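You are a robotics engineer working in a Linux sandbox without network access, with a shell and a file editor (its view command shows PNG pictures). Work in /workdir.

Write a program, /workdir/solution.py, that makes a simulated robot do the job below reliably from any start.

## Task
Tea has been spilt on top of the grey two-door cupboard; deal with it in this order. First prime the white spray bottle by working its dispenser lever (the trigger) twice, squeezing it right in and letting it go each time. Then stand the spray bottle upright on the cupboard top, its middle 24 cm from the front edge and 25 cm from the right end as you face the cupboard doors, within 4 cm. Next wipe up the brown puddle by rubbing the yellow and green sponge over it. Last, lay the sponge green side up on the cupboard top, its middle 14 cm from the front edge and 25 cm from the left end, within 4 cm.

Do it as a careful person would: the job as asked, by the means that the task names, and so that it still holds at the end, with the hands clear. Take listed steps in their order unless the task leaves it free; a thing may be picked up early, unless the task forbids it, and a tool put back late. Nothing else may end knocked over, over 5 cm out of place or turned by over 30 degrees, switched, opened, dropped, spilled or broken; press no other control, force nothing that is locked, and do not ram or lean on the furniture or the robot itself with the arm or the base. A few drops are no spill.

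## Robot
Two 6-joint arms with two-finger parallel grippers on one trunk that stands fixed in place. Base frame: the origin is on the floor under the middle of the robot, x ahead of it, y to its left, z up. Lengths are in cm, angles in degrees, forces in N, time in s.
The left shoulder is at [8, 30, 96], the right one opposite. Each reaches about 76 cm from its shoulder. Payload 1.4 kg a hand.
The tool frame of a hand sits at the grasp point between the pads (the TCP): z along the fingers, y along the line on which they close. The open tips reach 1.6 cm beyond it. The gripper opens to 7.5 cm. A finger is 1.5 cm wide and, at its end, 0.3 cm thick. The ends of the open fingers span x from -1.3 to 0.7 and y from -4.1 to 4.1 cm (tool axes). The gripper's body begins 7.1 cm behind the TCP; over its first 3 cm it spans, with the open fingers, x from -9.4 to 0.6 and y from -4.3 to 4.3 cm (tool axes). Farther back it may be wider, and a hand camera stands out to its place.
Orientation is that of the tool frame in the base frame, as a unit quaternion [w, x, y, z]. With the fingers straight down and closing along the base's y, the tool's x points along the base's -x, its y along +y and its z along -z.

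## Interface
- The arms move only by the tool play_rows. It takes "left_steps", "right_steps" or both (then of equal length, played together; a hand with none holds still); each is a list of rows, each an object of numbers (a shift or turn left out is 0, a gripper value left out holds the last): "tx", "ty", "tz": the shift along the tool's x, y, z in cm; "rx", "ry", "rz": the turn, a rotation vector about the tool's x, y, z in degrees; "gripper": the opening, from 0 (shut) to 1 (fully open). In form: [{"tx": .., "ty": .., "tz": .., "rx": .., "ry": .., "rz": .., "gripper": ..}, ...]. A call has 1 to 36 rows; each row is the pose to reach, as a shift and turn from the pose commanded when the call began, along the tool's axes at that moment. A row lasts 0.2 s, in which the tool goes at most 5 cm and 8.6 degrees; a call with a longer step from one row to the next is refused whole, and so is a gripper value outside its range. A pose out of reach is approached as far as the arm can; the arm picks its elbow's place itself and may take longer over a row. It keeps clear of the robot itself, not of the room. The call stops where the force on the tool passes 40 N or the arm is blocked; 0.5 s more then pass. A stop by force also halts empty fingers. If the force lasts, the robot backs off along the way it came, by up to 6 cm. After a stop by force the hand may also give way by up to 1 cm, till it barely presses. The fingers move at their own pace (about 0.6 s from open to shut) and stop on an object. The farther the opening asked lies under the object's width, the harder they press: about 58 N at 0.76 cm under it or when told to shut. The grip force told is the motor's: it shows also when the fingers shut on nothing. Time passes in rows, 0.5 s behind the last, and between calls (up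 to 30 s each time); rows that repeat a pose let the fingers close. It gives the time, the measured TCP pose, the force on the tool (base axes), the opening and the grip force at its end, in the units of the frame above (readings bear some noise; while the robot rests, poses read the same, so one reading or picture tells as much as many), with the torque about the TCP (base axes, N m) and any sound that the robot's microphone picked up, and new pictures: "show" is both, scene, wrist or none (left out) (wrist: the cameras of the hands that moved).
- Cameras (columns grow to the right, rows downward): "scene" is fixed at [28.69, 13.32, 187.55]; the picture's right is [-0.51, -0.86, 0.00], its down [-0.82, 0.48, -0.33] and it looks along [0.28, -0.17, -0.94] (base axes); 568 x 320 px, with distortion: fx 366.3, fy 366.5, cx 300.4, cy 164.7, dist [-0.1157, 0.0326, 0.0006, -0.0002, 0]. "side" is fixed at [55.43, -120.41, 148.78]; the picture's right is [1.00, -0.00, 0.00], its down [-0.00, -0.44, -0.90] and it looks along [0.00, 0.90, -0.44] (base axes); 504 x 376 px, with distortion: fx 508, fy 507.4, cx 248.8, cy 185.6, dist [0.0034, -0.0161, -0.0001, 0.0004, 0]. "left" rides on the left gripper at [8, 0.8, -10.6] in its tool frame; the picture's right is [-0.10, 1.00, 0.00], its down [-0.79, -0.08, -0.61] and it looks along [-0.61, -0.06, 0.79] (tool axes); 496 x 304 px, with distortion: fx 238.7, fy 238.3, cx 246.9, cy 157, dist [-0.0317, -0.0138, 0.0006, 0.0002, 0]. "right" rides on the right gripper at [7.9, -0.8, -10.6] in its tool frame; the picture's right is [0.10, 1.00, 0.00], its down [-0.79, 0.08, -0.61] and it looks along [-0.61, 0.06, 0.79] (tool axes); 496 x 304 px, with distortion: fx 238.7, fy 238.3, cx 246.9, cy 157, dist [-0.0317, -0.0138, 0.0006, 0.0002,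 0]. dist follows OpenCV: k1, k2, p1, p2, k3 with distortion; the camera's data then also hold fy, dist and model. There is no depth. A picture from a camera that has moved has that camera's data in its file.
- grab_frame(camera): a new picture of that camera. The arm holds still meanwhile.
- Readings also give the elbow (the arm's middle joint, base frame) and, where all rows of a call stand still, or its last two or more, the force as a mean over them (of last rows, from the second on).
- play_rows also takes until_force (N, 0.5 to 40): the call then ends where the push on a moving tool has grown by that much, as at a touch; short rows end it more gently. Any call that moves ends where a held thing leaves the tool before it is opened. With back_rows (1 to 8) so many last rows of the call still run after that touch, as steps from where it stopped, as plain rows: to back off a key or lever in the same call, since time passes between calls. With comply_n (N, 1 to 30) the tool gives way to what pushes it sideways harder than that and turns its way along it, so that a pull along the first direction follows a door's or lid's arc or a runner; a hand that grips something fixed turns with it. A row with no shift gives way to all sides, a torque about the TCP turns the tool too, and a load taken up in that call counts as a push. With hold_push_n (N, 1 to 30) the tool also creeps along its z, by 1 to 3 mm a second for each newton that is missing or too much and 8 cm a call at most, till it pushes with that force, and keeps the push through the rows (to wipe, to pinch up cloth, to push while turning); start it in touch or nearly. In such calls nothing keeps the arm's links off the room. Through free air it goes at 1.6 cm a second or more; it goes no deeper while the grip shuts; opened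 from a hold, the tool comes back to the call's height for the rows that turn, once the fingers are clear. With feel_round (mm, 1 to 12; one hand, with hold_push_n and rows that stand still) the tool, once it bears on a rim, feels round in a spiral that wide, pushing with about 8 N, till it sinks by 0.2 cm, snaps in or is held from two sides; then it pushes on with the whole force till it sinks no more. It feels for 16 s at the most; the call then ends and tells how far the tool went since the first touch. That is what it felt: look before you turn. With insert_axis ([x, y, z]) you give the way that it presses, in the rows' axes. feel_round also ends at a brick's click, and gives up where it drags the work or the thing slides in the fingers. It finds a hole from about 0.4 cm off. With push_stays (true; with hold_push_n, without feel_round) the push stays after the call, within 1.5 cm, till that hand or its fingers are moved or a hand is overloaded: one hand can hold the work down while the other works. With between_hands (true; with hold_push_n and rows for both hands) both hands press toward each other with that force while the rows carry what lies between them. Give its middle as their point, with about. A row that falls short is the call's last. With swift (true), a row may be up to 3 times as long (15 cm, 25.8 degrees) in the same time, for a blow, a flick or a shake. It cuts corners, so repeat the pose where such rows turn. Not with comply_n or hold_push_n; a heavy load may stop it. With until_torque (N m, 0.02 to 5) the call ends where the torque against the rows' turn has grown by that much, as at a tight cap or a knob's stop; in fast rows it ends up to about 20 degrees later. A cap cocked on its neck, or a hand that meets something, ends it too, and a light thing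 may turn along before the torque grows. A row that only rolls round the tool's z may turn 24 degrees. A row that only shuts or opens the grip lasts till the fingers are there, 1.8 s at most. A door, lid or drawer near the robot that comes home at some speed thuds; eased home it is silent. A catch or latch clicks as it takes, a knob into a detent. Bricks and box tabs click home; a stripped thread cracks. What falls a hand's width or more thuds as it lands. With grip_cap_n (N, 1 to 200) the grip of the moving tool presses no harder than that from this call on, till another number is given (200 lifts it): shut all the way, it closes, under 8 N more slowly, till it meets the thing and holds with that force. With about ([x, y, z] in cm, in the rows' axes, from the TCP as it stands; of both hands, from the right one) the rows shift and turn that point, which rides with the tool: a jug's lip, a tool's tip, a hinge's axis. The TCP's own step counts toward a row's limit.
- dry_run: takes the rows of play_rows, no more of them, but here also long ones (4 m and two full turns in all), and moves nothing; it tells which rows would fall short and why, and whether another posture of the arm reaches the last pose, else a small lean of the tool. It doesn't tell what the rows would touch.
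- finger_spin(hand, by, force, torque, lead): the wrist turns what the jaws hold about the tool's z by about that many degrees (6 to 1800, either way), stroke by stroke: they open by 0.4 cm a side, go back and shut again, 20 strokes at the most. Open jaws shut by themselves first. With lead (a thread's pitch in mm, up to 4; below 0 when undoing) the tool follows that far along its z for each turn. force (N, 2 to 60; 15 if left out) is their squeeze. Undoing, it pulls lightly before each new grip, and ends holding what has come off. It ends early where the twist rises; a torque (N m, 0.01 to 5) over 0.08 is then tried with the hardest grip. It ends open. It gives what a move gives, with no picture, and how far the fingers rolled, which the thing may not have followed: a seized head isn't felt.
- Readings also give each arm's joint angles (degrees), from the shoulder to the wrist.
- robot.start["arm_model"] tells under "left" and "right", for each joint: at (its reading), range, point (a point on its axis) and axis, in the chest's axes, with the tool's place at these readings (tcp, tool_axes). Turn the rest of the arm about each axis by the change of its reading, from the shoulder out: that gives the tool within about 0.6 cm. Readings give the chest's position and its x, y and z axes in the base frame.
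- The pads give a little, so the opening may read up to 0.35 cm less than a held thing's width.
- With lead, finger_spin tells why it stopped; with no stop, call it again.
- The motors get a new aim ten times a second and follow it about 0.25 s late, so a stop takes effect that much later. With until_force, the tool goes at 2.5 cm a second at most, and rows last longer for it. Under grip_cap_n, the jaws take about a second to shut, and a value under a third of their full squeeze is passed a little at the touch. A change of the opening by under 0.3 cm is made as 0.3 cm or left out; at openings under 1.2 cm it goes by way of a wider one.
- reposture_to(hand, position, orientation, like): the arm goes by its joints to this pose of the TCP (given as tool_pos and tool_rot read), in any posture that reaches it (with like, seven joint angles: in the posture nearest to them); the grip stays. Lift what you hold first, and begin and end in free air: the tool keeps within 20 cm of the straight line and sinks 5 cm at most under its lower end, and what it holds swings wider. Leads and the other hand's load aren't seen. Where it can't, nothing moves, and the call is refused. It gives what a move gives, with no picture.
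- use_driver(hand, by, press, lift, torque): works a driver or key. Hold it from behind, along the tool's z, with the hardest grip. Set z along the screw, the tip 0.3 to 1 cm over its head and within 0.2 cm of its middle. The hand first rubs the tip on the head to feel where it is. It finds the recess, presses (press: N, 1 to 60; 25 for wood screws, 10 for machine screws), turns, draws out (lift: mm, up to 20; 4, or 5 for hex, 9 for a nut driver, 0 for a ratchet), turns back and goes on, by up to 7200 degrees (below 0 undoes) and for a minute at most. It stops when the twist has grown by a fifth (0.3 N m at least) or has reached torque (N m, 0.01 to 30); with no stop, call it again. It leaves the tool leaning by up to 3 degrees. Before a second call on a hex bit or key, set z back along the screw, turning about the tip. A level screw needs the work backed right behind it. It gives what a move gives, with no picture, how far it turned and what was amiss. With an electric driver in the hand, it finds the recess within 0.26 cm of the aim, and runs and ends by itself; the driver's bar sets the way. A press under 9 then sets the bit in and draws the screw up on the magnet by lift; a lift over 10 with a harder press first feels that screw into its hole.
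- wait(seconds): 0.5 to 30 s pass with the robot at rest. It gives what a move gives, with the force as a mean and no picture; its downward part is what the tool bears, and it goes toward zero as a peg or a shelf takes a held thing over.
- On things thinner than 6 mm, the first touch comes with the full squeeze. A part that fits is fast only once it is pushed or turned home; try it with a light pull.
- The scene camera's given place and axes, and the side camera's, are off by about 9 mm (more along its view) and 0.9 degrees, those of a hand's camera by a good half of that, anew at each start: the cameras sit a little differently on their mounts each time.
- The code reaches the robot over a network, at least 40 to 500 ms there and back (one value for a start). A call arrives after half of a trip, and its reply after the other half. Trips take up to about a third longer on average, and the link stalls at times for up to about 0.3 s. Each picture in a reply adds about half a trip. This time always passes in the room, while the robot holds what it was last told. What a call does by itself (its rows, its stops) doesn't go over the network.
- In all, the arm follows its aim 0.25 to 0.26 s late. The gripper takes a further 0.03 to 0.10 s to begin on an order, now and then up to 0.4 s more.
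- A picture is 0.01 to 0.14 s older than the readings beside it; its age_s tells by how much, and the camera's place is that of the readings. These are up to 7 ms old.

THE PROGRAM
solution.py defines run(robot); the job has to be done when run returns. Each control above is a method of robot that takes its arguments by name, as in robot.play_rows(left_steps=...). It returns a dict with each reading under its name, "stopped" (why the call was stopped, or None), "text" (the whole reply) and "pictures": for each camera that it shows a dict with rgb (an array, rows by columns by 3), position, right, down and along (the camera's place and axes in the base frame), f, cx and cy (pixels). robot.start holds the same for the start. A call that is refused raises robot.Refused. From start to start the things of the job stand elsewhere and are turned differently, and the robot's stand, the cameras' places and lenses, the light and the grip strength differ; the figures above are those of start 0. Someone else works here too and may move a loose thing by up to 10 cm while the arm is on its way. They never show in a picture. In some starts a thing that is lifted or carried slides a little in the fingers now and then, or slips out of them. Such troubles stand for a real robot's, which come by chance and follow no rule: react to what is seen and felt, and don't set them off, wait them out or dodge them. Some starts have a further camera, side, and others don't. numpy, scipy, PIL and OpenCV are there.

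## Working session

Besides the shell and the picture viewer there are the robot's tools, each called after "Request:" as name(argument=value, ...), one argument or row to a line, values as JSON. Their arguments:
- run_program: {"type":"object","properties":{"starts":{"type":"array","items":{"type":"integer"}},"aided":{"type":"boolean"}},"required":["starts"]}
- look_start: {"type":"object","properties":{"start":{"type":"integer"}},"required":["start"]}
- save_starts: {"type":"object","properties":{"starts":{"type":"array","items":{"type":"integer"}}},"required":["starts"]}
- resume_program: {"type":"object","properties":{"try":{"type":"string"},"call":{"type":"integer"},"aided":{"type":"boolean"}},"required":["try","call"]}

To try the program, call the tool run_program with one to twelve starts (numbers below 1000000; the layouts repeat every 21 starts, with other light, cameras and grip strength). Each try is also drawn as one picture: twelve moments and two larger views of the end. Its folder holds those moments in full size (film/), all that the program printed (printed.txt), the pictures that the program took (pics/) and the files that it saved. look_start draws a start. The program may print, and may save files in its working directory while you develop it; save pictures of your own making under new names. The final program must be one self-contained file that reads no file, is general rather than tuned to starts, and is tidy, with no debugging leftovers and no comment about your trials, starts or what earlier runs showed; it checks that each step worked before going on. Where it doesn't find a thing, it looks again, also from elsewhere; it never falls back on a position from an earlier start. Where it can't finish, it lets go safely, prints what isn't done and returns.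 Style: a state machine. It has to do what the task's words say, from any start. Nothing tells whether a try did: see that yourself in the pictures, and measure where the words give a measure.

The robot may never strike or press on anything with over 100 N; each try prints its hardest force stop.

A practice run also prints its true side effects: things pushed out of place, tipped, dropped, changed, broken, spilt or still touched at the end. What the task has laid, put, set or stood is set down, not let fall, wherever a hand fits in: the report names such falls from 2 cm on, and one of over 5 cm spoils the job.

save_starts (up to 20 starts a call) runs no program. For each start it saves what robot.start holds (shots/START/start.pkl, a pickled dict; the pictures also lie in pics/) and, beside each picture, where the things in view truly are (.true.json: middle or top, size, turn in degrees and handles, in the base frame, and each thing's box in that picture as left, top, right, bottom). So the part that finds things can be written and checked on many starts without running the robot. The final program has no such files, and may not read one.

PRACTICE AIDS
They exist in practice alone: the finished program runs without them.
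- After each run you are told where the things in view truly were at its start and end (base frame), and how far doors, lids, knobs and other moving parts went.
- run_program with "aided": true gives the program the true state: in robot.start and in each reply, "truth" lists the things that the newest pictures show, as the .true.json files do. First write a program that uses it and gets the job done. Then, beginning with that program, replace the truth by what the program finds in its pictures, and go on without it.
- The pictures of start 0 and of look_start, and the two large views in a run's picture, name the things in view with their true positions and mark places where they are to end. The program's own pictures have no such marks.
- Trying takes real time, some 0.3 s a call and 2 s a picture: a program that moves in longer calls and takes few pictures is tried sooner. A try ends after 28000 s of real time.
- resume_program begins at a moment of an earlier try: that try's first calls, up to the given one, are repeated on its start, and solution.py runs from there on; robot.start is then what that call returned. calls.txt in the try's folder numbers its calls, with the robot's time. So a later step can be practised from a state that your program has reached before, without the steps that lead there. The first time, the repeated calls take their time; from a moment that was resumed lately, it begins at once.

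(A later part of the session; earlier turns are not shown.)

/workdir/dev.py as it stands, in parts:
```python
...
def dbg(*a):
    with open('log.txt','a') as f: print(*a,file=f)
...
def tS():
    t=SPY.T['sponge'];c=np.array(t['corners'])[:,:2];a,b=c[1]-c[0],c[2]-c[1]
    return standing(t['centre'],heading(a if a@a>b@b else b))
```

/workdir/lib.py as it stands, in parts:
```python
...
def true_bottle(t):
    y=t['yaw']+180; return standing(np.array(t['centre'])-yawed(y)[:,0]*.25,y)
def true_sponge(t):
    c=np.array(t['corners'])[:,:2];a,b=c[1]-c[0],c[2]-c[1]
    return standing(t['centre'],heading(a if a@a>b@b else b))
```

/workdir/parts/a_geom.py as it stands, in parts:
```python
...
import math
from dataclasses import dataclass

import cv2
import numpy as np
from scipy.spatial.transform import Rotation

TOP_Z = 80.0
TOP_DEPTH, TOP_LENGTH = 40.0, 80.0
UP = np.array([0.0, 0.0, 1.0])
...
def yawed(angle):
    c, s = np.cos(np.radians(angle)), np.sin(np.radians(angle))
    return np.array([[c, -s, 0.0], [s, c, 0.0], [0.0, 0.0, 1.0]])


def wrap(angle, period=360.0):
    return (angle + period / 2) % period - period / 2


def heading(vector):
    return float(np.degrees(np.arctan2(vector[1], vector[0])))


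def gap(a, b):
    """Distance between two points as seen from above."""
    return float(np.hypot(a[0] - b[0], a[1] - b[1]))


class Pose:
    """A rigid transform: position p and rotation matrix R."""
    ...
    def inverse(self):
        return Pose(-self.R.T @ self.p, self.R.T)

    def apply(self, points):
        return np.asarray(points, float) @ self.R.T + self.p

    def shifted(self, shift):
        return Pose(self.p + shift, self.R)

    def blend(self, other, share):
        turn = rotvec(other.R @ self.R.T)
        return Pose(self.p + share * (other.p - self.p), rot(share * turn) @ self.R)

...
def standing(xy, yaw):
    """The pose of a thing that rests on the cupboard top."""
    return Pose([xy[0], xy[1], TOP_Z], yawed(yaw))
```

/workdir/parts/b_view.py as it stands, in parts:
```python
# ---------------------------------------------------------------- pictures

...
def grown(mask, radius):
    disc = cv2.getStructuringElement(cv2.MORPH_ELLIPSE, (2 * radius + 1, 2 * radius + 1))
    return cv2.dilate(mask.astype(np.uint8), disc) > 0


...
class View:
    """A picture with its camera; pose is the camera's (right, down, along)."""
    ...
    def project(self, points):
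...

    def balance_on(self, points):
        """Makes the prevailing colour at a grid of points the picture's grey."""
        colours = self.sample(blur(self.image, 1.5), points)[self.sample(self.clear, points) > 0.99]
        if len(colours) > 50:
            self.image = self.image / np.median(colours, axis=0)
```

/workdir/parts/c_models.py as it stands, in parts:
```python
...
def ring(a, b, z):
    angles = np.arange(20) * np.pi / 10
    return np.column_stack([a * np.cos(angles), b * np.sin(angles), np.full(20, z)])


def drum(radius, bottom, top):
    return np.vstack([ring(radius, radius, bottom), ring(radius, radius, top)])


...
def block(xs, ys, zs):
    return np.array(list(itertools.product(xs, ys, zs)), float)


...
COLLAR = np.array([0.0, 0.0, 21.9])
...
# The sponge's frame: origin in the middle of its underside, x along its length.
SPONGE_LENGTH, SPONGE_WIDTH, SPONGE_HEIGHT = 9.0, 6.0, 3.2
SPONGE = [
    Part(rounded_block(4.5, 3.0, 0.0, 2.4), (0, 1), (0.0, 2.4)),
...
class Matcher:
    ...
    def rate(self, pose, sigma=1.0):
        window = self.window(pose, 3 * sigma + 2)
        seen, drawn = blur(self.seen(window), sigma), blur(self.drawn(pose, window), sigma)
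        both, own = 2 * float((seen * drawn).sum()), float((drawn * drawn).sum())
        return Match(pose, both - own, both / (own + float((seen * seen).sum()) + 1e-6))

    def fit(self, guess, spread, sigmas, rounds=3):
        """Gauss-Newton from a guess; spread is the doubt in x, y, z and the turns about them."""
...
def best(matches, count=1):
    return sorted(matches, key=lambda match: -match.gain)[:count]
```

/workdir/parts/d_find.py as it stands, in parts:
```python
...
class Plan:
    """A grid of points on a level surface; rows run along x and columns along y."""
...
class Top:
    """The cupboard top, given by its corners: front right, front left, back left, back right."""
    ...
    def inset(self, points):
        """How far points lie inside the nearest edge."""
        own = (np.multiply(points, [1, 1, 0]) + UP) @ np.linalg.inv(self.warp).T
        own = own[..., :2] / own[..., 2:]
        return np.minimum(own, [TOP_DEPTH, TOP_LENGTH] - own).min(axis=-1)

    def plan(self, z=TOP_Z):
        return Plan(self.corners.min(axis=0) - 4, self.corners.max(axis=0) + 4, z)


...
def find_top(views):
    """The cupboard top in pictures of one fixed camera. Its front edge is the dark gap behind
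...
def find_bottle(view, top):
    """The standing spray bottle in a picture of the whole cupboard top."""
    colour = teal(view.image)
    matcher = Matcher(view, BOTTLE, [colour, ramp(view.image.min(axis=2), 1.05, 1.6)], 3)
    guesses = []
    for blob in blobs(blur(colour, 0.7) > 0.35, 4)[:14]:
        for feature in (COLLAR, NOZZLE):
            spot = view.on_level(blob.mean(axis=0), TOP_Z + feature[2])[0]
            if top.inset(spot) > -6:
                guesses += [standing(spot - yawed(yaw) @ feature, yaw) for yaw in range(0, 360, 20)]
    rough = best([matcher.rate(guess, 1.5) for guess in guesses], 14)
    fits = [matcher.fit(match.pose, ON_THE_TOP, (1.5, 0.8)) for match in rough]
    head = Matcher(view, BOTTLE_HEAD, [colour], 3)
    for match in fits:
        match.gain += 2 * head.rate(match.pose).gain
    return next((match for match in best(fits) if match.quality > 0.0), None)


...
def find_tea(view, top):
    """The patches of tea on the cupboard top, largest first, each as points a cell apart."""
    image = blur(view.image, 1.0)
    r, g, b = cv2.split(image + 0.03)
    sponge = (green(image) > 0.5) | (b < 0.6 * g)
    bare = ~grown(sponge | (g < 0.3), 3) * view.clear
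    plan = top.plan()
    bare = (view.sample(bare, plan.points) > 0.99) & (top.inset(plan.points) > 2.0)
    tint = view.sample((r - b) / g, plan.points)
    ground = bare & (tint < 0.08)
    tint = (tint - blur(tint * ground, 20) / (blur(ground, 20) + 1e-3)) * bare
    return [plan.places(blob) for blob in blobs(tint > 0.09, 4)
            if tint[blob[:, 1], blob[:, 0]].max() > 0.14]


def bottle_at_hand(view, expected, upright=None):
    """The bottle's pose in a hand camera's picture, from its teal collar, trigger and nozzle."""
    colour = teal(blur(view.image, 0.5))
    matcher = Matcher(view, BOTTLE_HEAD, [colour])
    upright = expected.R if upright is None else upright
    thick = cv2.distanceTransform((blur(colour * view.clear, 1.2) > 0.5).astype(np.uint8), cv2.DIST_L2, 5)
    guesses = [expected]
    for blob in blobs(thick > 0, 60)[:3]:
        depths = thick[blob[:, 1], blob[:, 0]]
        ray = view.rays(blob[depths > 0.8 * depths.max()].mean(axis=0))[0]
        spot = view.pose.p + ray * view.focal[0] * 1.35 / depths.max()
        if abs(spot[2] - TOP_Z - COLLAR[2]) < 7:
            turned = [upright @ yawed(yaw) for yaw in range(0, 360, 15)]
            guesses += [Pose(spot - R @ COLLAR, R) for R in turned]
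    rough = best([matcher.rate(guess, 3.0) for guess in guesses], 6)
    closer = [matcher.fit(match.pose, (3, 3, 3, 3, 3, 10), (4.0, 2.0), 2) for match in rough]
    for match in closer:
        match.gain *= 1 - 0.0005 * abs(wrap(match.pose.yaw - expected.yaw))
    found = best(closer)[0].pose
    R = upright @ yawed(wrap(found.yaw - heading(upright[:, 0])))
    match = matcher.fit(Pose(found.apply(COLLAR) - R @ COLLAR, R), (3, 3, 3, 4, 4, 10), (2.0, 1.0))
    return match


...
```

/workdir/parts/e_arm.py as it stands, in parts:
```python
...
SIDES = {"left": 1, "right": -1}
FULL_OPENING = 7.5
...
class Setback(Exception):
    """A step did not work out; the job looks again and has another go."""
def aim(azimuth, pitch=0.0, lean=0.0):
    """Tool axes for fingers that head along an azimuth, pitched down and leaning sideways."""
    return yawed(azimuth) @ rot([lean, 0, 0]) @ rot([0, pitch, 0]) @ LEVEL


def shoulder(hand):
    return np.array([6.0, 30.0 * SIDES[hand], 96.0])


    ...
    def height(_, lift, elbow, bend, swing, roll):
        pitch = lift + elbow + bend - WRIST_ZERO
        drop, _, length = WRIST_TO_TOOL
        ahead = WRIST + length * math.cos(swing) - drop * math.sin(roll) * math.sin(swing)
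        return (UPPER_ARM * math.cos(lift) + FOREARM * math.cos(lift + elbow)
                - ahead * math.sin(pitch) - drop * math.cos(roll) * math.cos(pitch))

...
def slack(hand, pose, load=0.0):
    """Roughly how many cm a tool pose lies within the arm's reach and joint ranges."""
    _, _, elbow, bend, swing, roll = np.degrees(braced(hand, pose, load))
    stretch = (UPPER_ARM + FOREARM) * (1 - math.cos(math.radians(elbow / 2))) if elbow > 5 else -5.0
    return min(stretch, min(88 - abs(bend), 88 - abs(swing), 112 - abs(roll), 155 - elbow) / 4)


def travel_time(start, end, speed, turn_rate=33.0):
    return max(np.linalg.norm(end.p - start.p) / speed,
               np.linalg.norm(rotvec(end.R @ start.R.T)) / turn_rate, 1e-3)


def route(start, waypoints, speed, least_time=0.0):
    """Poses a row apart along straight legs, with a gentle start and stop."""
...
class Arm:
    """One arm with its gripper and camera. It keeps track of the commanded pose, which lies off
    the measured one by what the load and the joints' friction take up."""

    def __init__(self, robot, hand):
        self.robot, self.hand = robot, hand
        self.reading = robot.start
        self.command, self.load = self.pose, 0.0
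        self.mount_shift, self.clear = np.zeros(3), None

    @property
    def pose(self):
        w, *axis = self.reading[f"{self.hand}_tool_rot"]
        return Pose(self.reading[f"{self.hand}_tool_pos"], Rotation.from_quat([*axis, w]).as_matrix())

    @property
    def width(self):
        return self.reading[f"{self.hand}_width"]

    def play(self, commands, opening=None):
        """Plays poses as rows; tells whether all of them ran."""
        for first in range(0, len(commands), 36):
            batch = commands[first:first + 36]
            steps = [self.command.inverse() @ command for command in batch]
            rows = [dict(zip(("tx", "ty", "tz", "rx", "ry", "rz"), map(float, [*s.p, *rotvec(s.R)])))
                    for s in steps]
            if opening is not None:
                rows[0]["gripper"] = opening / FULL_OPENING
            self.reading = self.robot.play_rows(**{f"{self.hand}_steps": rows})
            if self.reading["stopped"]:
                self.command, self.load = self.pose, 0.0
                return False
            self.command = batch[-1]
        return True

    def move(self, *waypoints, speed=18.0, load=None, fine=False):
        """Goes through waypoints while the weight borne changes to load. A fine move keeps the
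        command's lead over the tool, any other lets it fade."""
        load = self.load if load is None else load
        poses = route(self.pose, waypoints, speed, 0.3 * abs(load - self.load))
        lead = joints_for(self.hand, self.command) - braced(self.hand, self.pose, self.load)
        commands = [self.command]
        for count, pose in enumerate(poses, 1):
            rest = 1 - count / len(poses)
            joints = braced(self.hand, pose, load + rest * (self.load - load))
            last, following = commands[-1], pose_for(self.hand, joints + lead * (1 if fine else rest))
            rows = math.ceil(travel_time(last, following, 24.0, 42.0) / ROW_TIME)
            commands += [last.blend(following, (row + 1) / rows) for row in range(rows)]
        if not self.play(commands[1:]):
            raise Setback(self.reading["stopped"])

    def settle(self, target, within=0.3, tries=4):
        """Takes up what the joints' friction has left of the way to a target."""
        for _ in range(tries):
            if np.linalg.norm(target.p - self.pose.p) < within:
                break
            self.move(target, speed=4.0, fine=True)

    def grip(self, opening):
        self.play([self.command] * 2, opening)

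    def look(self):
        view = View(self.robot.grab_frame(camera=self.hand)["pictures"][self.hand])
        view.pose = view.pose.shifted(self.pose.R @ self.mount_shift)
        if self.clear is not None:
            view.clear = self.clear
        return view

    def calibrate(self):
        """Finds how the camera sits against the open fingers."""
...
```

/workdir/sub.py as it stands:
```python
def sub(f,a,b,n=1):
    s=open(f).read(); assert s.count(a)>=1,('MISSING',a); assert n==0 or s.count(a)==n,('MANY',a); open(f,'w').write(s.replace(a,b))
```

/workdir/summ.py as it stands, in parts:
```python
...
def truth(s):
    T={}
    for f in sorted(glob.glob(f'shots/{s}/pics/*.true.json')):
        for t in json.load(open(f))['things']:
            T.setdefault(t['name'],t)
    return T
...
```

View /workdir/v/l.png

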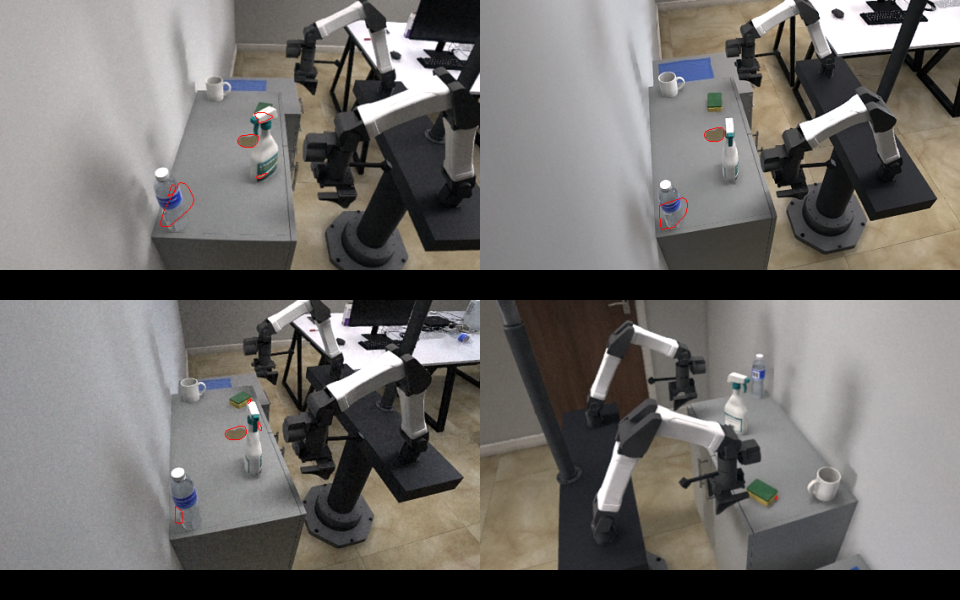

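```bash
cd /workdir && python - <<'E'
from sub import sub
f='/workdir/parts/d_find.py'
sub(f,"bare = ~grown(sponge | (g < 0.3), 3) * view.clear","bare = ~grown(sponge | (g < 0.3) | (g > 1.4), 3) * view.clear")
sub(f,"ground = bare & (tint < 0.08)","ground = bare & (np.abs(tint) < 0.08)")
sub(f,'''        match.gain += 2 * head.rate(match.pose).gain
    return next((match for match in best(fits) if match.quality > 0.0), None)''','''        match.gain += 2 * head.rate(match.pose).gain
    return accepted(fits, 0.4)''')
sub(f,'''    return next((match for match in best(fits) if match.quality > 0.0), None)''','''    return accepted(fits, 0.85)''')
sub(f,'''def bottle_at_hand(view, expected, upright=None):''','''def bottle_at_hand(view, expected):''')
sub(f,'''    upright = expected.R if upright is None else upright
''','')
sub(f,"turned = [upright @ yawed(yaw)","turned = [yawed(yaw)")
sub(f,'''    found = best(closer)[0].pose
    R = upright @ yawed(wrap(found.yaw - heading(upright[:, 0])))
    match = matcher.fit(Pose(found.apply(COLLAR) - R @ COLLAR, R), (3, 3, 3, 4, 4, 10), (2.0, 1.0))
    return match
''','''    guess = levelled(best(closer)[0].pose, COLLAR)
    found = accepted([matcher.fit(guess, (3, 3, 3, 4, 4, 10), (2.0, 1.0))], 0.85)
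    return found and levelled(found, COLLAR)
''')
sub(f,'''    found = best(closer)[0].pose
    return matcher.fit(Pose(found.p, yawed(found.yaw)), (3, 3, 2, 5, 5, 15), (4.0, 2.0, 1.2))
''','''    guess = levelled(best(closer)[0].pose, SPONGE_MIDDLE)
    found = accepted([matcher.fit(guess, (3, 3, 2, 4, 4, 15), (4.0, 2.0, 1.2))], 0.9)
    return found and levelled(found, SPONGE_MIDDLE)
''')
f='/workdir/parts/c_models.py'
sub(f,'''SPONGE_LENGTH, SPONGE_WIDTH, SPONGE_HEIGHT = 9.0, 6.0, 3.2
''','''SPONGE_HALF_LENGTH, SPONGE_HEIGHT = 4.5, 3.2
SPONGE_MIDDLE = np.array([0.0, 0.0, 2.0])
''')
sub(f,'''    return sorted(matches, key=lambda match: -match.gain)[:count]
''','''    return sorted(matches, key=lambda match: -match.gain)[:count]


def accepted(matches, least_quality):
    return next((match.pose for match in best(matches) if match.quality > least_quality), None)
''')
sub('/workdir/parts/a_geom.py','''    return Pose([xy[0], xy[1], TOP_Z], yawed(yaw))
''','''    return Pose([xy[0], xy[1], TOP_Z], yawed(yaw))


def levelled(pose, pivot):
    """A pose with its tilt taken out about one of its own points."""
    R = yawed(pose.yaw)
    return Pose(pose.apply(pivot) - R @ pivot, R)
''')
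sub('/workdir/parts/a_geom.py','from scipy.spatial.transform','from scipy.spatial import cKDTree\nfrom scipy.spatial.transform')
sub('/workdir/parts/a_geom.py','from dataclasses import dataclass\n','from collections import Counter\nfrom dataclasses import dataclass, replace\nfrom enum import Enum, auto\n')
sub('/workdir/parts/b_view.py','''    def balance_on(''','''    def mask_out(self, points):
        """Marks the pixels within the outline of some points as hidden."""
        self.clear = self.clear.copy()
        cv2.fillConvexPoly(self.clear, cv2.convexHull(self.project(points).astype(np.int32)), 0.0)

    def balance_on(''')
f='/workdir/parts/e_arm.py'
sub(f,'''            if self.reading["stopped"]:
''','''            if self.reading["stopped"] or "out of reach" in self.reading["text"]:
''')
sub(f,'''            raise Setback(self.reading["stopped"])
''','''            raise Setback(self.reading["stopped"] or "the arm fell short")
        self.load = load
''')
sub(f,'''    def grip(self, opening):
        self.play([self.command] * 2, opening)
''','''    def grip(self, opening):
        """Works the fingers on the spot; tells what was heard meanwhile."""
        heard = ""
        for _ in range(3):
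            finished = self.play([self.command] * 2, opening)
            heard += str(self.reading.get("heard") or "")
            if finished:
                break
        return heard
''')
sub(f,'''    def play(self''','''    @property
    def squeeze(self):
        return self.reading[f"{self.hand}_finger_force"]

    def play(self''')
E
cat > parts/f_plan.py <<'E'
# ---------------------------------------------------------------- ways to hold the things

# Points on the surfaces of the things and of an open hand, to judge the room between them.
BOTTLE_SKIN = np.vstack([drum(1.5, 18, 21)[::4], ring(3.4, 2.1, 14)[::2],
                         block((-3.6, -1, 2, 5.4), (-1, 1), (23, 27)),
                         *[ring(5.3, 2.9, z) for z in (0, 3.5, 7, 10.5)]])
SPONGE_SKIN = block(np.linspace(-4.5, 4.5, 6), np.linspace(-3, 3, 4), (0, SPONGE_HEIGHT))
HAND_SKIN = np.vstack([block((0,), (-4.1, 4.1), (1.6, -1)),
                       block((-4, 0), (-6.2, 6.2), (-4,)),
                       block((-9.4, -4.4, 0.6), (-4.5, 0, 4.5), (-7, -11, -15, -19)),
                       block((7, 10), (-2, 2), (-11.5,))])
LEAST_ROOM = 2.0
LEAST_SLACK = 0.5


@dataclass(eq=False)
class Hold:
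    """A hand's pose in a thing's frame, and the stations from which it looks on its way in."""
    hand: str
    tool: Pose
    stations: list
    weight: float
    dislike: float


def holds(point, azimuth, short, stations, pitch=0.0, lean=0.0, weight=0.0, dislike=0.0):
    """A hold for each hand, short of a point; stations are (back, up) from the hold."""
    ahead = yawed(azimuth)[:, 0]
    tool = Pose(np.array(point) - short * ahead, aim(azimuth, pitch, lean))
    poses = [tool.shifted(up * UP - back * ahead) for back, up in stations]
    return [Hold(hand, tool, poses, weight, dislike) for hand in SIDES]


BOTTLE_STATIONS = ((20, 0), (13, 0), (8, 0), (4, 0))
SPONGE_STATIONS = ((13, 7), (8, 3), (7.5, 0.5), (3.5, 0.2))

# From the side, one finger behind the collar and one before the trigger.
TRIGGER_HOLDS = [hold for side, skew in itertools.product((-90, 90), (-8, 0, 8))
                 for hold in holds((1.4, 0, 19.8), side + skew, 0.3, BOTTLE_STATIONS + ((0, 0),),
                                   dislike=abs(skew) / 8)]
# Under the collar, from the sides on which the fingers miss the trigger and the head's tail.
NECK_HOLDS = [hold for azimuth, pitch in itertools.product((*range(-90, 91, 15), 180), (-12, -5, 2))
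              for hold in holds((0, 0, 18.7), azimuth, 0.4, BOTTLE_STATIONS, pitch, weight=11.0,
                                dislike=(pitch + 12) / 7 * (0 < abs(azimuth) < 70))]
# Across the sponge's width from either end; a lean adds reach where it lies crosswise.
FLAT_HOLDS, LEANING_HOLDS = [
    [hold for end, pitch, short, lean in itertools.product((0, 180), (47, 41), (0, 1.2), leans)
     for hold in holds((0, 0, 2.4 + abs(lean) / 18), end, short, SPONGE_STATIONS, pitch, lean,
                       dislike=(47 - pitch) / 6 + short + abs(lean) / 4)]
    for leans in ((0,), (-15, -8, 8, 15))]


@dataclass(eq=False)
class Thing:
    """A loose thing: how it is found from afar and from near, and how it is picked up."""
    name: str
    find: callable
    at_hand: callable
    skin: np.ndarray
    holds: list
    opening: float
    closing: float
    held_widths: tuple
    lookout: tuple


SPRAY = Thing("spray bottle", find_bottle, bottle_at_hand, BOTTLE_SKIN, NECK_HOLDS,
              opening=5.4, closing=0.0, held_widths=(2.3, 3.9), lookout=(100, 0))
PAD = Thing("sponge", find_sponge, sponge_at_hand, SPONGE_SKIN, FLAT_HOLDS + LEANING_HOLDS,
            opening=FULL_OPENING, closing=3.4, held_widths=(2.8, 6.3), lookout=(97, 55))


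class Obstacles:
    """What a hand and its load have to keep away from."""

    def __init__(self, skins):
        self.tree = cKDTree(np.vstack([np.empty((0, 3)), *skins]))

    def room(self, points):
        return min(float(self.tree.query(points, distance_upper_bound=10)[0].min()), 10.0)

    def way(self, hand, start, end, skin, wanted=4.0):
        """Waypoints to a pose that bend towards the shoulder as far as the room requires."""
        middle = start.blend(end, 0.5)
        inward = -yawed(heading(middle.p - shoulder(hand)))[:, 0]

        def merit(bend):
            poses = route(start, [middle.shifted(bend * inward), end], 15.0)
            room = np.minimum([self.room(pose.apply(skin)) for pose in poses], wanted)
            spare = min(LEAST_SLACK, *[slack(hand, pose) for pose in poses])
            return room.min() + room.mean() + 5 * spare - 0.02 * abs(bend)

        return middle.shifted(max((0, 3, 6, 10, 14, -3, -6, -10), key=merit) * inward), end


def strain(hold, place, obstacles):
    """How awkward it is to take or leave a thing at a place with a hold; inf if it can't be."""
    tool, before = place @ hold.tool, place @ hold.stations[2]
    spare = slack(hold.hand, tool, hold.weight)
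    if spare < 2 * LEAST_SLACK or slack(hold.hand, before) < 2 * LEAST_SLACK:
        return math.inf
    room = obstacles.room(np.vstack([tool.apply(HAND_SKIN), before.apply(HAND_SKIN)]))
    if room < LEAST_ROOM / 2:
        return math.inf
    aside = wrap(heading(tool.R[:, 2]) - heading(tool.p - shoulder(hold.hand)))
    return hold.dislike + 4 / spare + 4 / room + (aside / 45) ** 2


def cheapest(options):
    """The (cost, choice) pair of least cost, or (inf, None) if none is feasible."""
    return min([(math.inf, None), *options], key=lambda option: option[0])


def best_hold(uses, place, obstacles):
    """uses tells for each hold what it would cost to do the intended work with it."""
    return cheapest((cost + strain(hold, place, obstacles), hold)
                    for hold, cost in uses.items() if cost < math.inf)


def rubbing_lanes(hold, stain, top, obstacles):
    """Arcs of sponge places about the shoulder that cover a stain, the middle one first."""
    pivot = shoulder(hold.hand)
    x, y, _ = (stain - pivot).T
    radii, angles = np.hypot(x, y), np.degrees(np.arctan2(y, x))
    half = max(np.ptp(radii) / 2 + 2.5 - SPONGE_HALF_LENGTH, 1.5)
    lanes = []
    for offset in sorted(np.linspace(-half, half, 1 + 2 * math.ceil(half / 4)), key=abs):
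        lane = []
        for angle in np.linspace(angles.min() - 3, angles.max() + 3, 9):
            for radius in (radii.min() + radii.max()) / 2 + offset - np.arange(0, 6, 0.5):
                place = standing(pivot + radius * yawed(angle)[:, 0], angle)
                tool = place @ hold.tool
                skin = np.vstack([place.apply(SPONGE_SKIN), tool.apply(HAND_SKIN)])
                if (slack(hold.hand, tool.shifted(2 * UP)) > LEAST_SLACK and top.inset(place.p) > 3
                        and obstacles.room(skin) > LEAST_ROOM):
                    lane.append(place)
                    break
        if len(lane) > 2:
            lanes.append(lane)
    return lanes


E
cat > parts/g_scene.py <<'E'
# ---------------------------------------------------------------- what is known of the scene

class Scene:
    """The cupboard top, the tea and the things' last known places. The scene camera sits a
    little off its stated place, so what it shows is shifted to agree with the hands' cameras."""

    def __init__(self, robot):
        self.robot = robot
        self.shift, self.aligned = np.zeros(3), False
        self.views = {camera: [self.prepared(picture, camera)]
                      for camera, picture in robot.start["pictures"].items() if camera not in SIDES}
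        self.top = None
        self.stain = np.empty((0, 3))
        self.places = {}
        self.seen_near = set()

    def prepared(self, picture, camera):
        view = View(picture)
        view.balance_on(Plan((55, -35), (90, 35), cell=1.0).points)
        if camera == "scene":
            view.pose = view.pose.shifted(self.shift)
        return view

    def look(self, camera="scene"):
        view = self.prepared(self.robot.grab_frame(camera=camera)["pictures"][camera], camera)
        self.views[camera].append(view)
        return view

    def align(self, shift):
        shift = shift * [1, 1, 0]
        self.shift, self.aligned = self.shift + shift, True
        self.top = Top(self.top.corners + shift[:2])
        self.stain = self.stain + shift
        for view in self.views["scene"]:
            view.pose = view.pose.shifted(shift)
        for thing in self.places.keys() - self.seen_near:
            self.places[thing] = self.places[thing].shifted(shift)

    def note_near(self, thing, place):
        """Records what a hand has found: a thing's place, or that it is not where it was."""
        if place is None:
            self.places.pop(thing, None)
            self.seen_near.discard(thing)
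        else:
            self.places[thing] = standing(place.p, place.yaw)
            self.seen_near.add(thing)

    def survey(self, thing):
        """A thing's place after a new look with the scene camera; None if it is not known."""
        found = thing.find(self.look(), self.top)
        if found and thing in self.seen_near and gap(found.p, self.places[thing].p) < 6:
            self.align(self.places[thing].p - found.p)
        elif found:
            self.places[thing] = found
            self.seen_near.discard(thing)
        return self.places.get(thing)

    def tea(self, view):
        """The patches of tea in a picture, leaving out the coloured things."""
        for thing, place in self.places.items():
            view.mask_out(place.apply(thing.skin * [1.3, 1.5, 1.0]))
        return find_tea(view, self.top)

    def obstacles(self, apart_from=None):
        return Obstacles([place.apply(thing.skin) for thing, place in self.places.items()
                          if thing is not apart_from])

    def free_places(self, thing, keep_clear=()):
        """Dry places on the near half of the top where a thing may be left for a moment."""
        others, wet = self.obstacles(thing), Obstacles([self.stain, *keep_clear])
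        for from_front, from_right, yaw in itertools.product(
                (8, 11, 15), range(12, 69, 4), range(0, 360 if thing is SPRAY else 180, 20)):
            place = standing(self.top.place(from_front, from_right), yaw)
            skin = place.apply(thing.skin)
            if others.room(skin) > 5 and wet.room(skin) > 3:
                yield place


E
cat > parts/h_hands.py <<'E'
# ---------------------------------------------------------------- handling things

PARKED = {hand: Pose([41.0, 36.0 * side, 108.0], aim(0)) for hand, side in SIDES.items()}
CARRY_HEIGHT = 2.4
RISE_PER_NEWTON = 1.3
RUBBING_FORCE = 4.0


class Hands:
    """The two arms, of which one at a time works, holding one thing at most."""

    def __init__(self, robot, scene):
        self.scene = scene
        self.arms = {hand: Arm(robot, hand) for hand in SIDES}
        self.thing = self.hold = None
        self.engaged = set()

    @property
    def arm(self):
        return self.arms[self.hold.hand]

    def travel(self, arm, target):
        arm.move(*self.scene.obstacles().way(arm.hand, arm.pose, target, HAND_SKIN, 6.0))

    def park(self, arm):
        """Draws the fingers straight out of what they were at, and takes the arm aside."""
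        if arm in self.engaged:
            self.engaged.discard(arm)
            ahead = yawed(heading(arm.pose.R[:, 2]))[:, 0]
            low = arm.pose.p[2] < TOP_Z + 12
            ways = [arm.pose.shifted(back * (0.6 * low * UP - ahead)) for back in (11, 8, 5)]
            arm.move(next((way for way in ways if slack(arm.hand, way) > LEAST_SLACK), ways[-1]),
                     speed=8.0, load=0.0)
        if np.linalg.norm(arm.pose.p - PARKED[arm.hand].p) > 3:
            self.travel(arm, PARKED[arm.hand])
        if arm.width < FULL_OPENING - 0.3:
            arm.grip(FULL_OPENING)

    def other_views(self, height, pitch):
        """Pictures of the top from elsewhere: the side camera, if any, and each hand."""
        if "side" in self.scene.views:
            yield self.scene.look("side")
        for (hand, side), (aside, azimuth) in itertools.product(SIDES.items(), ((22, 10), (14, 25))):
            yield self.look_from(self.arms[hand],
                                 Pose([41, aside * side, height], aim(-azimuth * side, pitch)))

    def look_from(self, arm, pose):
        self.travel(arm, pose)
        view = arm.look()
        view.balance_on(self.scene.top.plan().points[::4, ::4])
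        self.park(arm)
        return view

    def locate(self, thing):
        if not self.scene.survey(thing):
            finds = (thing.find(view, self.scene.top) for view in self.other_views(*thing.lookout))
            found = next(filter(None, finds), None)
            if found is None:
                raise Setback(f"the {thing.name} is not to be seen")
            self.scene.places[thing] = found
        return self.scene.places[thing]

    def sight(self, arm, thing, expected, leeway):
        """A thing's place by the hand's camera, which has to be near the expected one."""
        place = thing.at_hand(arm.look(), expected)
        self.scene.note_near(thing, place)
        if place is None or gap(place.p, expected.p) > leeway or abs(wrap(place.yaw - expected.yaw)) > 25:
            raise Setback(f"the {thing.name} is not where it was")
        return place

    def line_up(self, arm, thing, place, station, leeway=2.5):
        """Steers by the hand's camera till the hand is at a station in the thing's frame."""
        for _ in range(4):
            place = self.sight(arm, thing, place, leeway)
            target = place @ station
            error = (target.p - arm.pose.p) @ yawed(heading(target.R[:, 2]))
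            if (np.abs(error) < np.array([0.4, 0.25, 0.3]) * max(1, gap(station.p, (0, 0)) / 7) ** 3).all():
                break
            self.step(arm, target)
        return place

    def step(self, arm, target):
        if slack(arm.hand, target) < LEAST_SLACK / 2:
            raise Setback("the hand can't follow")
        arm.move(target, speed=7.0, fine=True)
        arm.settle(target, 0.4, 2)

    def approach(self, thing, hold):
        """Brings the open hand through a hold's stations; gives the thing's place as it sees it."""
        arm, place = self.arms[hold.hand], self.scene.places[thing]
        stations = [station for station in hold.stations
                    if slack(arm.hand, place @ station) > 2 * LEAST_SLACK]
        self.travel(arm, place @ stations[0])
        self.engaged.add(arm)
        place = self.sight(arm, thing, place, 3.0 if self.scene.aligned else 5.0)
        for station in stations:
            self.step(arm, place @ station)
            place = self.line_up(arm, thing, place, station)
        return place

    def pick_up(self, thing, hold):
        arm = self.arms[hold.hand]
        place = self.approach(thing, hold)
        if thing.opening < FULL_OPENING:
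            arm.grip(thing.opening)
        self.step(arm, place @ hold.tool)
        arm.grip(thing.closing)
        rest = standing(place.p, place.yaw)
        self.thing, self.hold = thing, replace(hold, tool=rest.inverse() @ arm.pose)
        self.check_grip()
        raised, load = arm.pose.shifted(CARRY_HEIGHT * UP), hold.weight / 2
        while load < 16:
            arm.move(raised, speed=5.0, load=load)
            missing = raised.p[2] - arm.pose.p[2]
            if missing < 0.8:
                return
            load += missing / RISE_PER_NEWTON
        raise Setback(f"the {thing.name} does not lift")

    def check_grip(self):
        least, most = self.thing.held_widths
        if not least < self.arm.width < most or self.arm.squeeze < 3:
            raise Setback(f"the {self.thing.name} is not in the fingers")

    def carry(self, place):
        """Carries the held thing to just above a place, in stages that keep its height."""
        arm = self.arm
        skin = np.vstack([HAND_SKIN, self.hold.tool.inverse().apply(self.thing.skin)])
        end = (place @ self.hold.tool).shifted(CARRY_HEIGHT * UP)
        start = arm.pose.shifted((end.p - arm.pose.p) * UP)
        for corner in self.scene.obstacles(self.thing).way(arm.hand, start, end, skin):
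            stages = math.ceil(travel_time(start, corner, 8.0))
            for stage in range(stages):
                arm.move(start.blend(corner, (stage + 1) / stages), speed=8.0, fine=True)
                self.check_grip()
            start = corner
        arm.settle(end, 1.0, 2)

    def put_down(self):
        """Lowers the held thing where it is till the top bears it, lets go and parks."""
        arm, thing, tool = self.arm, self.thing, self.hold.tool
        self.thing = self.hold = None
        if arm.squeeze > 3 and arm.width > 1:
            place = arm.pose @ tool.inverse()
            rest = standing(place.p, place.yaw) @ tool
            arm.move(rest.shifted(-UP), speed=2.5, fine=True)
            arm.move(rest, speed=2.5, load=-1.5)
            arm.move(arm.pose, load=0.0)
            self.scene.note_near(thing, arm.pose @ tool.inverse())
            arm.grip(arm.width + 0.6)
        else:
            self.scene.note_near(thing, None)
        arm.grip(thing.opening)
        self.park(arm)

    def choose_hold(self, thing, uses):
        """The best of the useful holds; where none is in reach, the thing is first set where one is."""
        for _ in range(3):
            place, obstacles = self.locate(thing), self.scene.obstacles(thing)
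            _, hold = best_hold(uses, place, obstacles)
            if hold:
                return hold
            self.set_aside(thing, [(best_hold(uses, spot, obstacles)[0], spot)
                                   for spot in self.scene.free_places(thing)])
        raise Setback(f"the {thing.name} does not come within reach")

    def set_aside(self, thing, spots):
        """Moves a thing to the best of some (cost, place) pairs."""
        place, obstacles = self.scene.places[thing], self.scene.obstacles(thing)
        takes = {hold: strain(hold, place, obstacles) for hold in thing.holds}
        options = []
        for cost, spot in spots:
            if cost < math.inf:
                effort, hold = best_hold(takes, spot, obstacles)
                options.append((cost + effort + gap(spot.p, place.p) / 10, (hold, spot)))
        _, choice = cheapest(options)
        if choice is None:
            raise Setback(f"the {thing.name} is out of reach")
        self.pick_up(thing, choice[0])
        self.carry(choice[1])
        self.put_down()

    def deliver(self, thing, goal):
        """Brings a thing to a goal, by way of the other hand if need be."""
        obstacles = self.scene.obstacles(thing)
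        ends = [(short + 8 / obstacles.room(place.apply(thing.skin)), place)
                for short, yaw in itertools.product((0.0, 1.2), range(0, 360, 15))
                for place in [standing(goal() - [short, 0, 0], yaw)]]
        endings = {hold: cheapest((cost + strain(hold, end, obstacles), end) for cost, end in ends)
                   for hold in thing.holds + [self.hold] if hold}
        uses = {hold: endings[hold][0] for hold in thing.holds}
        planned_goal, hold = goal(), self.hold
        if hold and endings[hold][1] is None:
            _, spot = cheapest((strain(hold, spot, obstacles) + best_hold(uses, spot, obstacles)[0], spot)
                               for place in self.scene.free_places(thing)
                               for spot in (place, standing(place.p, place.yaw + 180))
                               if strain(hold, spot, obstacles) < math.inf)
            if spot:
                self.carry(spot)
            self.put_down()
        if self.hold is None:
            hold = self.choose_hold(thing, uses)
            self.pick_up(thing, hold)
        self.carry(endings[hold][1].shifted(goal() - planned_goal))
        self.put_down()

    def rub(self, stain):
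        """Rubs the held sponge to and fro over a stain, and lifts it off."""
        arm, tool = self.arm, self.hold.tool
        lanes = rubbing_lanes(self.hold, stain, self.scene.top, self.scene.obstacles(PAD))
        if not lanes:
            raise Setback("the sponge does not reach the tea")
        self.carry(lanes[0][0])
        arm.move(lanes[0][0] @ tool, speed=4.0, load=-RUBBING_FORCE)
        for lane in 2 * lanes:
            arm.move(*[place @ tool for place in lane + lane[::-1]], speed=8.0)
            self.check_grip()
        arm.move(arm.pose.shifted(CARRY_HEIGHT * UP), speed=4.0, load=0.5)

    def inspect(self, spot):
        """Takes the sponge aside and looks at a spot of the top with the free hand."""
        side, pivot = SIDES[self.hold.hand], shoulder(self.hold.hand)
        angle = heading(spot - pivot) + 14 * side
        self.carry(standing(pivot + (gap(spot, pivot) - 10) * yawed(angle)[:, 0], angle)
                   @ Pose(R=yawed(-heading(self.hold.tool.R[:, 2]))))
        self.scene.note_near(PAD, self.arm.pose @ self.hold.tool.inverse())
        free = next(arm for arm in self.arms.values() if arm is not self.arm)
        azimuth = heading(spot - shoulder(free.hand))
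        poses = [Pose(spot + 16 * UP - short * yawed(azimuth)[:, 0], aim(azimuth, 55))
                 for short in range(16, 40, 2)]
        return self.look_from(free, max(poses, key=lambda pose: min(slack(free.hand, pose), 2)))


E
cat > parts/i_job.py <<'E'
# ---------------------------------------------------------------- the job

STROKES = 2
GOALS = {SPRAY: (24.0, 25.0), PAD: (14.0, TOP_LENGTH - 25.0)}  # from the front, from the right
NEAR_ENOUGH = 2.5
MOST_VISITS = 7


class State(Enum):
    PREPARE = auto()
    PRIME = auto()
    STAND_BOTTLE = auto()
    FIND_TEA = auto()
    WIPE = auto()
    LAY_SPONGE = auto()
    REVIEW = auto()
    DONE = auto()
    GIVEN_UP = auto()


class Job:
    """The state machine. Each state has a method of its name that gives the next state."""

    def __init__(self, robot):
        self.robot = robot
        self.scene = Scene(robot)
        self.hands = Hands(robot, self.scene)
        self.strokes = 0
        self.wiped = False

    def prepare(self):
        for arm in self.hands.arms.values():
            self.hands.park(arm)
            for azimuth in (0, 20, -20, 35):
                if azimuth:
                    arm.move(Pose(PARKED[arm.hand].p, aim(-azimuth * SIDES[arm.hand])))
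                if arm.calibrate():
                    break
        for camera in sorted(self.scene.views):
            self.scene.look(camera)
            self.scene.top = find_top(self.scene.views[camera])
            if self.scene.top:
                self.note_tea()
                return State.PRIME
        raise Setback("the cupboard top is not to be seen")

    def prime(self):
        hold = self.hands.choose_hold(SPRAY, dict.fromkeys(TRIGGER_HOLDS, 0.0))
        arm = self.hands.arms[hold.hand]
        place = self.hands.approach(SPRAY, hold)
        while self.strokes < STROKES:
            clicked = "click" in arm.grip(0.0)
            right_in = arm.width < 5.6 and (clicked or arm.width > 4.0)
            arm.grip(FULL_OPENING)
            if not right_in:
                raise Setback("the trigger did not go right in")
            self.strokes += 1
            place = self.hands.line_up(arm, SPRAY, place, hold.tool)
        self.hands.park(arm)
        return State.STAND_BOTTLE

    def stand_bottle(self):
        if self.at_goal(SPRAY):
            return State.FIND_TEA
        site = self.goal(SPRAY) + drum(6.0, 0.0, SPONGE_HEIGHT)
        if self.scene.survey(PAD) and self.scene.obstacles(SPRAY).room(site) < 1:
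            self.hands.set_aside(PAD, [(0.0, spot) for spot in self.scene.free_places(PAD, [site])])
        else:
            self.hands.deliver(SPRAY, lambda: self.goal(SPRAY))
        return State.STAND_BOTTLE

    def find_tea(self):
        self.note_tea()
        views = self.hands.other_views(*PAD.lookout)
        while not len(self.scene.stain):
            view = next(views, None)
            if view is None:
                raise Setback("the tea is not to be seen")
            self.note_tea(view)
        return State.WIPE

    def wipe(self):
        middle = self.scene.stain.mean(axis=0)
        if self.hands.thing is not PAD:
            obstacles = Obstacles([])
            places = [(short / 2, standing(middle - short * yawed(yaw)[:, 0], yaw + end))
                      for short in (0, 1.5, 3) for end in (0, 180)
                      for yaw in [heading(middle - shoulder(hand)) for hand in SIDES]]
            uses = {hold: min(cost + strain(hold, place, obstacles) for cost, place in places)
                    for hold in FLAT_HOLDS}
            self.hands.pick_up(PAD, self.hands.choose_hold(PAD, uses))
        self.hands.rub(self.scene.stain)
        wet = Obstacles([self.scene.stain])
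        left = [patch for patch in self.scene.tea(self.hands.inspect(middle)) if wet.room(patch) < 7]
        self.scene.stain = np.vstack([np.empty((0, 3)), *left])
        self.wiped = not left
        return State.LAY_SPONGE if self.wiped else State.WIPE

    def lay_sponge(self):
        if self.hands.thing is None and self.at_goal(PAD):
            return State.REVIEW
        self.hands.deliver(PAD, lambda: self.goal(PAD))
        return State.LAY_SPONGE

    def review(self):
        if self.at_goal(SPRAY):
            return State.DONE
        self.hands.deliver(SPRAY, lambda: self.goal(SPRAY))
        return State.LAY_SPONGE

    def goal(self, thing):
        return self.scene.top.place(*GOALS[thing])

    def at_goal(self, thing):
        place = self.hands.locate(thing)
        return gap(place.p, self.goal(thing)) < NEAR_ENOUGH

    def note_tea(self, view=None):
        for thing in (SPRAY, PAD) if view is None else ():
            self.scene.survey(thing)
        puddles = [patch for patch in self.scene.tea(view or self.scene.look()) if len(patch) > 130]
        self.scene.stain = np.vstack([self.scene.stain, *puddles[:1]])

    def let_go(self):
        """Sets down what is held and takes both hands clear."""
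        for _ in range(3):
            try:
                if self.hands.thing:
                    self.hands.put_down()
                for arm in self.hands.arms.values():
                    if arm.width < SPRAY.opening - 0.3:
                        arm.grip(FULL_OPENING)
                    self.hands.park(arm)
                return
            except (Setback, self.robot.Refused):
                continue

    def report(self, reason):
        def placed(thing):
            return thing in self.scene.places and gap(self.scene.places[thing].p, self.goal(thing)) < 4

        steps = {"priming the spray bottle": self.strokes >= STROKES,
                 "standing the spray bottle in its place": placed(SPRAY),
                 "wiping up the tea": self.wiped,
                 "laying the sponge in its place": placed(PAD)}
        undone = ", ".join(step for step, done in steps.items() if not done)
        print(f"Stopped because {reason}. Not done: {undone or 'the last check'}.")

    def run(self):
        state, visits, reason = State.PREPARE, Counter(), ""
        while state not in (State.DONE, State.GIVEN_UP):
            visits[state] += 1
            if visits[state] > MOST_VISITS:
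                self.let_go()
                self.report(reason)
                state = State.GIVEN_UP
                continue
            try:
                state, reason = getattr(self, state.name.lower())(), "a step did not succeed"
            except (Setback, self.robot.Refused) as setback:
                reason = str(setback)
                self.let_go()


def run(robot):
    Job(robot).run()
E
python - <<'E'
from sub import sub
sub('/workdir/parts/f_plan.py','''                place = standing(pivot + radius * yawed(angle)[:, 0], angle)
''','''                place = hold.straight_out(radius, angle)
''')
sub('/workdir/parts/f_plan.py','''    dislike: float

''','''    dislike: float

    def straight_out(self, radius, azimuth):
        """The thing's place at a distance from the shoulder, the hand heading straight out."""
        return standing(shoulder(self.hand) + radius * yawed(azimuth)[:, 0],
                        azimuth - heading(self.tool.R[:, 2]))

''')
sub('/workdir/parts/f_plan.py','''    pivot = shoulder(hold.hand)
    x, y, _ = (stain - pivot).T''','''    x, y, _ = (stain - shoulder(hold.hand)).T''')
sub('/workdir/parts/h_hands.py','''        angle = heading(spot - pivot) + 14 * side
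        self.carry(standing(pivot + (gap(spot, pivot) - 10) * yawed(angle)[:, 0], angle)
                   @ Pose(R=yawed(-heading(self.hold.tool.R[:, 2]))))
''','''        self.carry(self.hold.straight_out(gap(spot, pivot) - 10, heading(spot - pivot) + 14 * side))
''')
E
cat >> dev.py <<'E'
def _P(p): return 'None' if p is None else '(%.1f %.1f %.1f y%.0f)'%(*p.p,p.yaw)
def _T():
    o=''
    if 'spray bottle' in SPY.T: t=SPY.T['spray bottle']; o+=' trueB(%.1f %.1f foot%.1f y%.0f t%.0f)'%(*t['centre'][:2],t['foot_top_z'][0],wrap(t['yaw']+180),t['tilt'])
    if 'sponge' in SPY.T: t=SPY.T['sponge']; o+=' trueS(%.1f %.1f %.1f top%.1f y%.0f)'%(*t['centre'],t['top_z'],wrap(tS().yaw,180))
    return o
def _wrap(c,n,pre=None,post=None):
    f=getattr(c,n)
    def g(*a,**k):
        if pre: dbg(pre(*a,**k))
        r=f(*a,**k)
        if post: dbg(post(r,*a))
        return r
    setattr(c,n,g)
for _s in list(State):
    if hasattr(Job,_s.name.lower()): _wrap(Job,_s.name.lower(),lambda j,n=_s.name:'== '+n)
_wrap(Setback,'__init__',lambda e,m:'!! '+str(m))
_wrap(Scene,'survey',None,lambda r,s,t:'survey %s %s shift %s top %s'%(t.name,_P(r),s.shift[:2],s.top.place(20,40)[:2])+_T())
_wrap(Scene,'note_near',lambda s,t,p:'near %s %s'%(t.name,_P(p))+_T())
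_wrap(Scene,'tea',None,lambda r,*a:'tea '+' '.join('%.1f@%.1f,%.1f'%(len(p)/16,*p.mean(0)[:2]) for p in r[:6]))
_wrap(Arm,'calibrate',None,lambda r,a:'cal %s %s'%(r,a.mount_shift))
def _H(h,t,o):
    T=h.scene.places[t]@o.tool
    return 'approach %s %s psi%.0f az%.0f pitch%.0f lean%.0f slack%.1f'%(t.name,o.hand,heading(o.tool.R[:,2]),heading(T.R[:,2]),-np.degrees(np.arcsin(T.R[2,2])),np.degrees(np.arcsin(T.R[2,1])),slack(o.hand,T,o.weight))
_wrap(Hands,'approach',_H)
_wrap(Hands,'carry',lambda h,p:'carry to %s load %.1f'%(_P(p),h.arm.load))
_acc=accepted
def accepted(m,q):
    b=best(m)
    if not b or b[0].quality<max(q,0.95*(q>.5)): dbg('   quality',b and round(b[0].quality,2),b and _P(b[0].pose))
    return _acc(m,q)
E
echo 'cat parts/[a-w]_*.py dev.py > solution.py; python -c "import solution"; rm -rf __pycache__' > b.sh; sh b.sh; python - <<'E'
from lib import *
for s in range(20):
    T=truth(s);B=true_bottle(T['spray bottle']);S=true_sponge(T['sponge']);c=np.array(T['supply cupboard top']['top'])
    o=Obstacles([S.apply(SPONGE_SKIN)]);o2=Obstacles([standing(c+[4,-15,0],0).apply(BOTTLE_SKIN)])
    f=lambda r:'%5.1f %s %4.0f %3.0f'%(r[0],r[1].hand[0],heading(r[1].tool.R[:,2]),-np.degrees(np.arcsin(r[1].tool.R[2,2]))) if r[1] else '      none      '
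    print(s,f(best_hold(dict.fromkeys(TRIGGER_HOLDS,0),B,o)),'|',f(best_hold({h:0 for h in NECK_HOLDS if h.hand=='right'},B,o)),'|',f(best_hold(dict.fromkeys(FLAT_HOLDS,0),S,o2)),'|',f(best_hold(dict.fromkeys(LEANING_HOLDS,0),S,o2)))
E
```

```text
0   1.0 l  -90  -0 |   1.2 r  -15 -12 |   1.1 r  180  47 |   3.0 r -172  46
1   2.1 l   90  -0 |   1.8 r  180 -12 |   1.8 r  180  47 |   3.3 r -172  46
2   0.8 r  -90  -0 |   0.9 r  -90   2 |       none       |       none      
3   1.3 l  -90  -0 |   1.0 r  -75   2 |   0.9 r    0  47 |   2.7 r   -8  46
4   1.2 l  -90  -0 |   1.2 r    0  -5 |   6.6 r    0  41 |   5.2 r   -8  46
5   1.0 r  -90  -0 |   1.0 r  -75   2 |   1.0 r  180  47 |   2.9 r -172  46
6   1.1 l  -90  -0 |   0.9 r    0   2 |   3.4 r    0  47 |   4.6 r   -8  46
7   0.9 l   90  -0 |   1.6 r  180  -5 |       none       |       none      
8   1.2 r  -90  -0 |   1.3 r  -90  -5 |   3.0 r    0  47 |   4.2 r   -8  46
9   0.9 l  -90  -0 |   1.5 r  -45 -12 |       none       |   6.1 r   -8  46
10   0.9 l  -90  -0 |   1.2 r  -45 -12 |   1.1 r    0  47 |   2.9 r   -8  46
11   1.1 r   90  -0 |   1.1 r   90  -5 |   3.2 r  180  47 |   4.5 r -172  46
12   1.4 l  -90  -0 |   0.9 r    0   2 |   0.8 r    0  47 |   2.8 r    8  46
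13   2.4 l  -90  -0 |   1.3 r    0   2 |   1.4 r    0  47 |   3.1 r   -8  46
14   4.6 r   82  -0 |   1.8 r   15 -12 |   1.0 r    0  47 |   2.8 r   -8  46
15   2.6 l  -90  -0 |   1.3 r    0  -5 |   1.1 r    0  47 |   3.1 r   -8  46
16   0.8 r  -90  -0 |   0.9 r  -90   2 |   3.4 r    0  47 |   4.6 r   -8  46
17   3.5 l  -82  -0 |   1.3 r    0   2 |   0.9 r    0  47 |   2.8 r   -8  46
18   1.1 l   90  -0 |   1.9 r   90 -12 |   3.5 r  180  47 |   4.4 r -172  46
19   0.9 r   90  -0 |   0.9 r   75   2 |       none       |       none      
```

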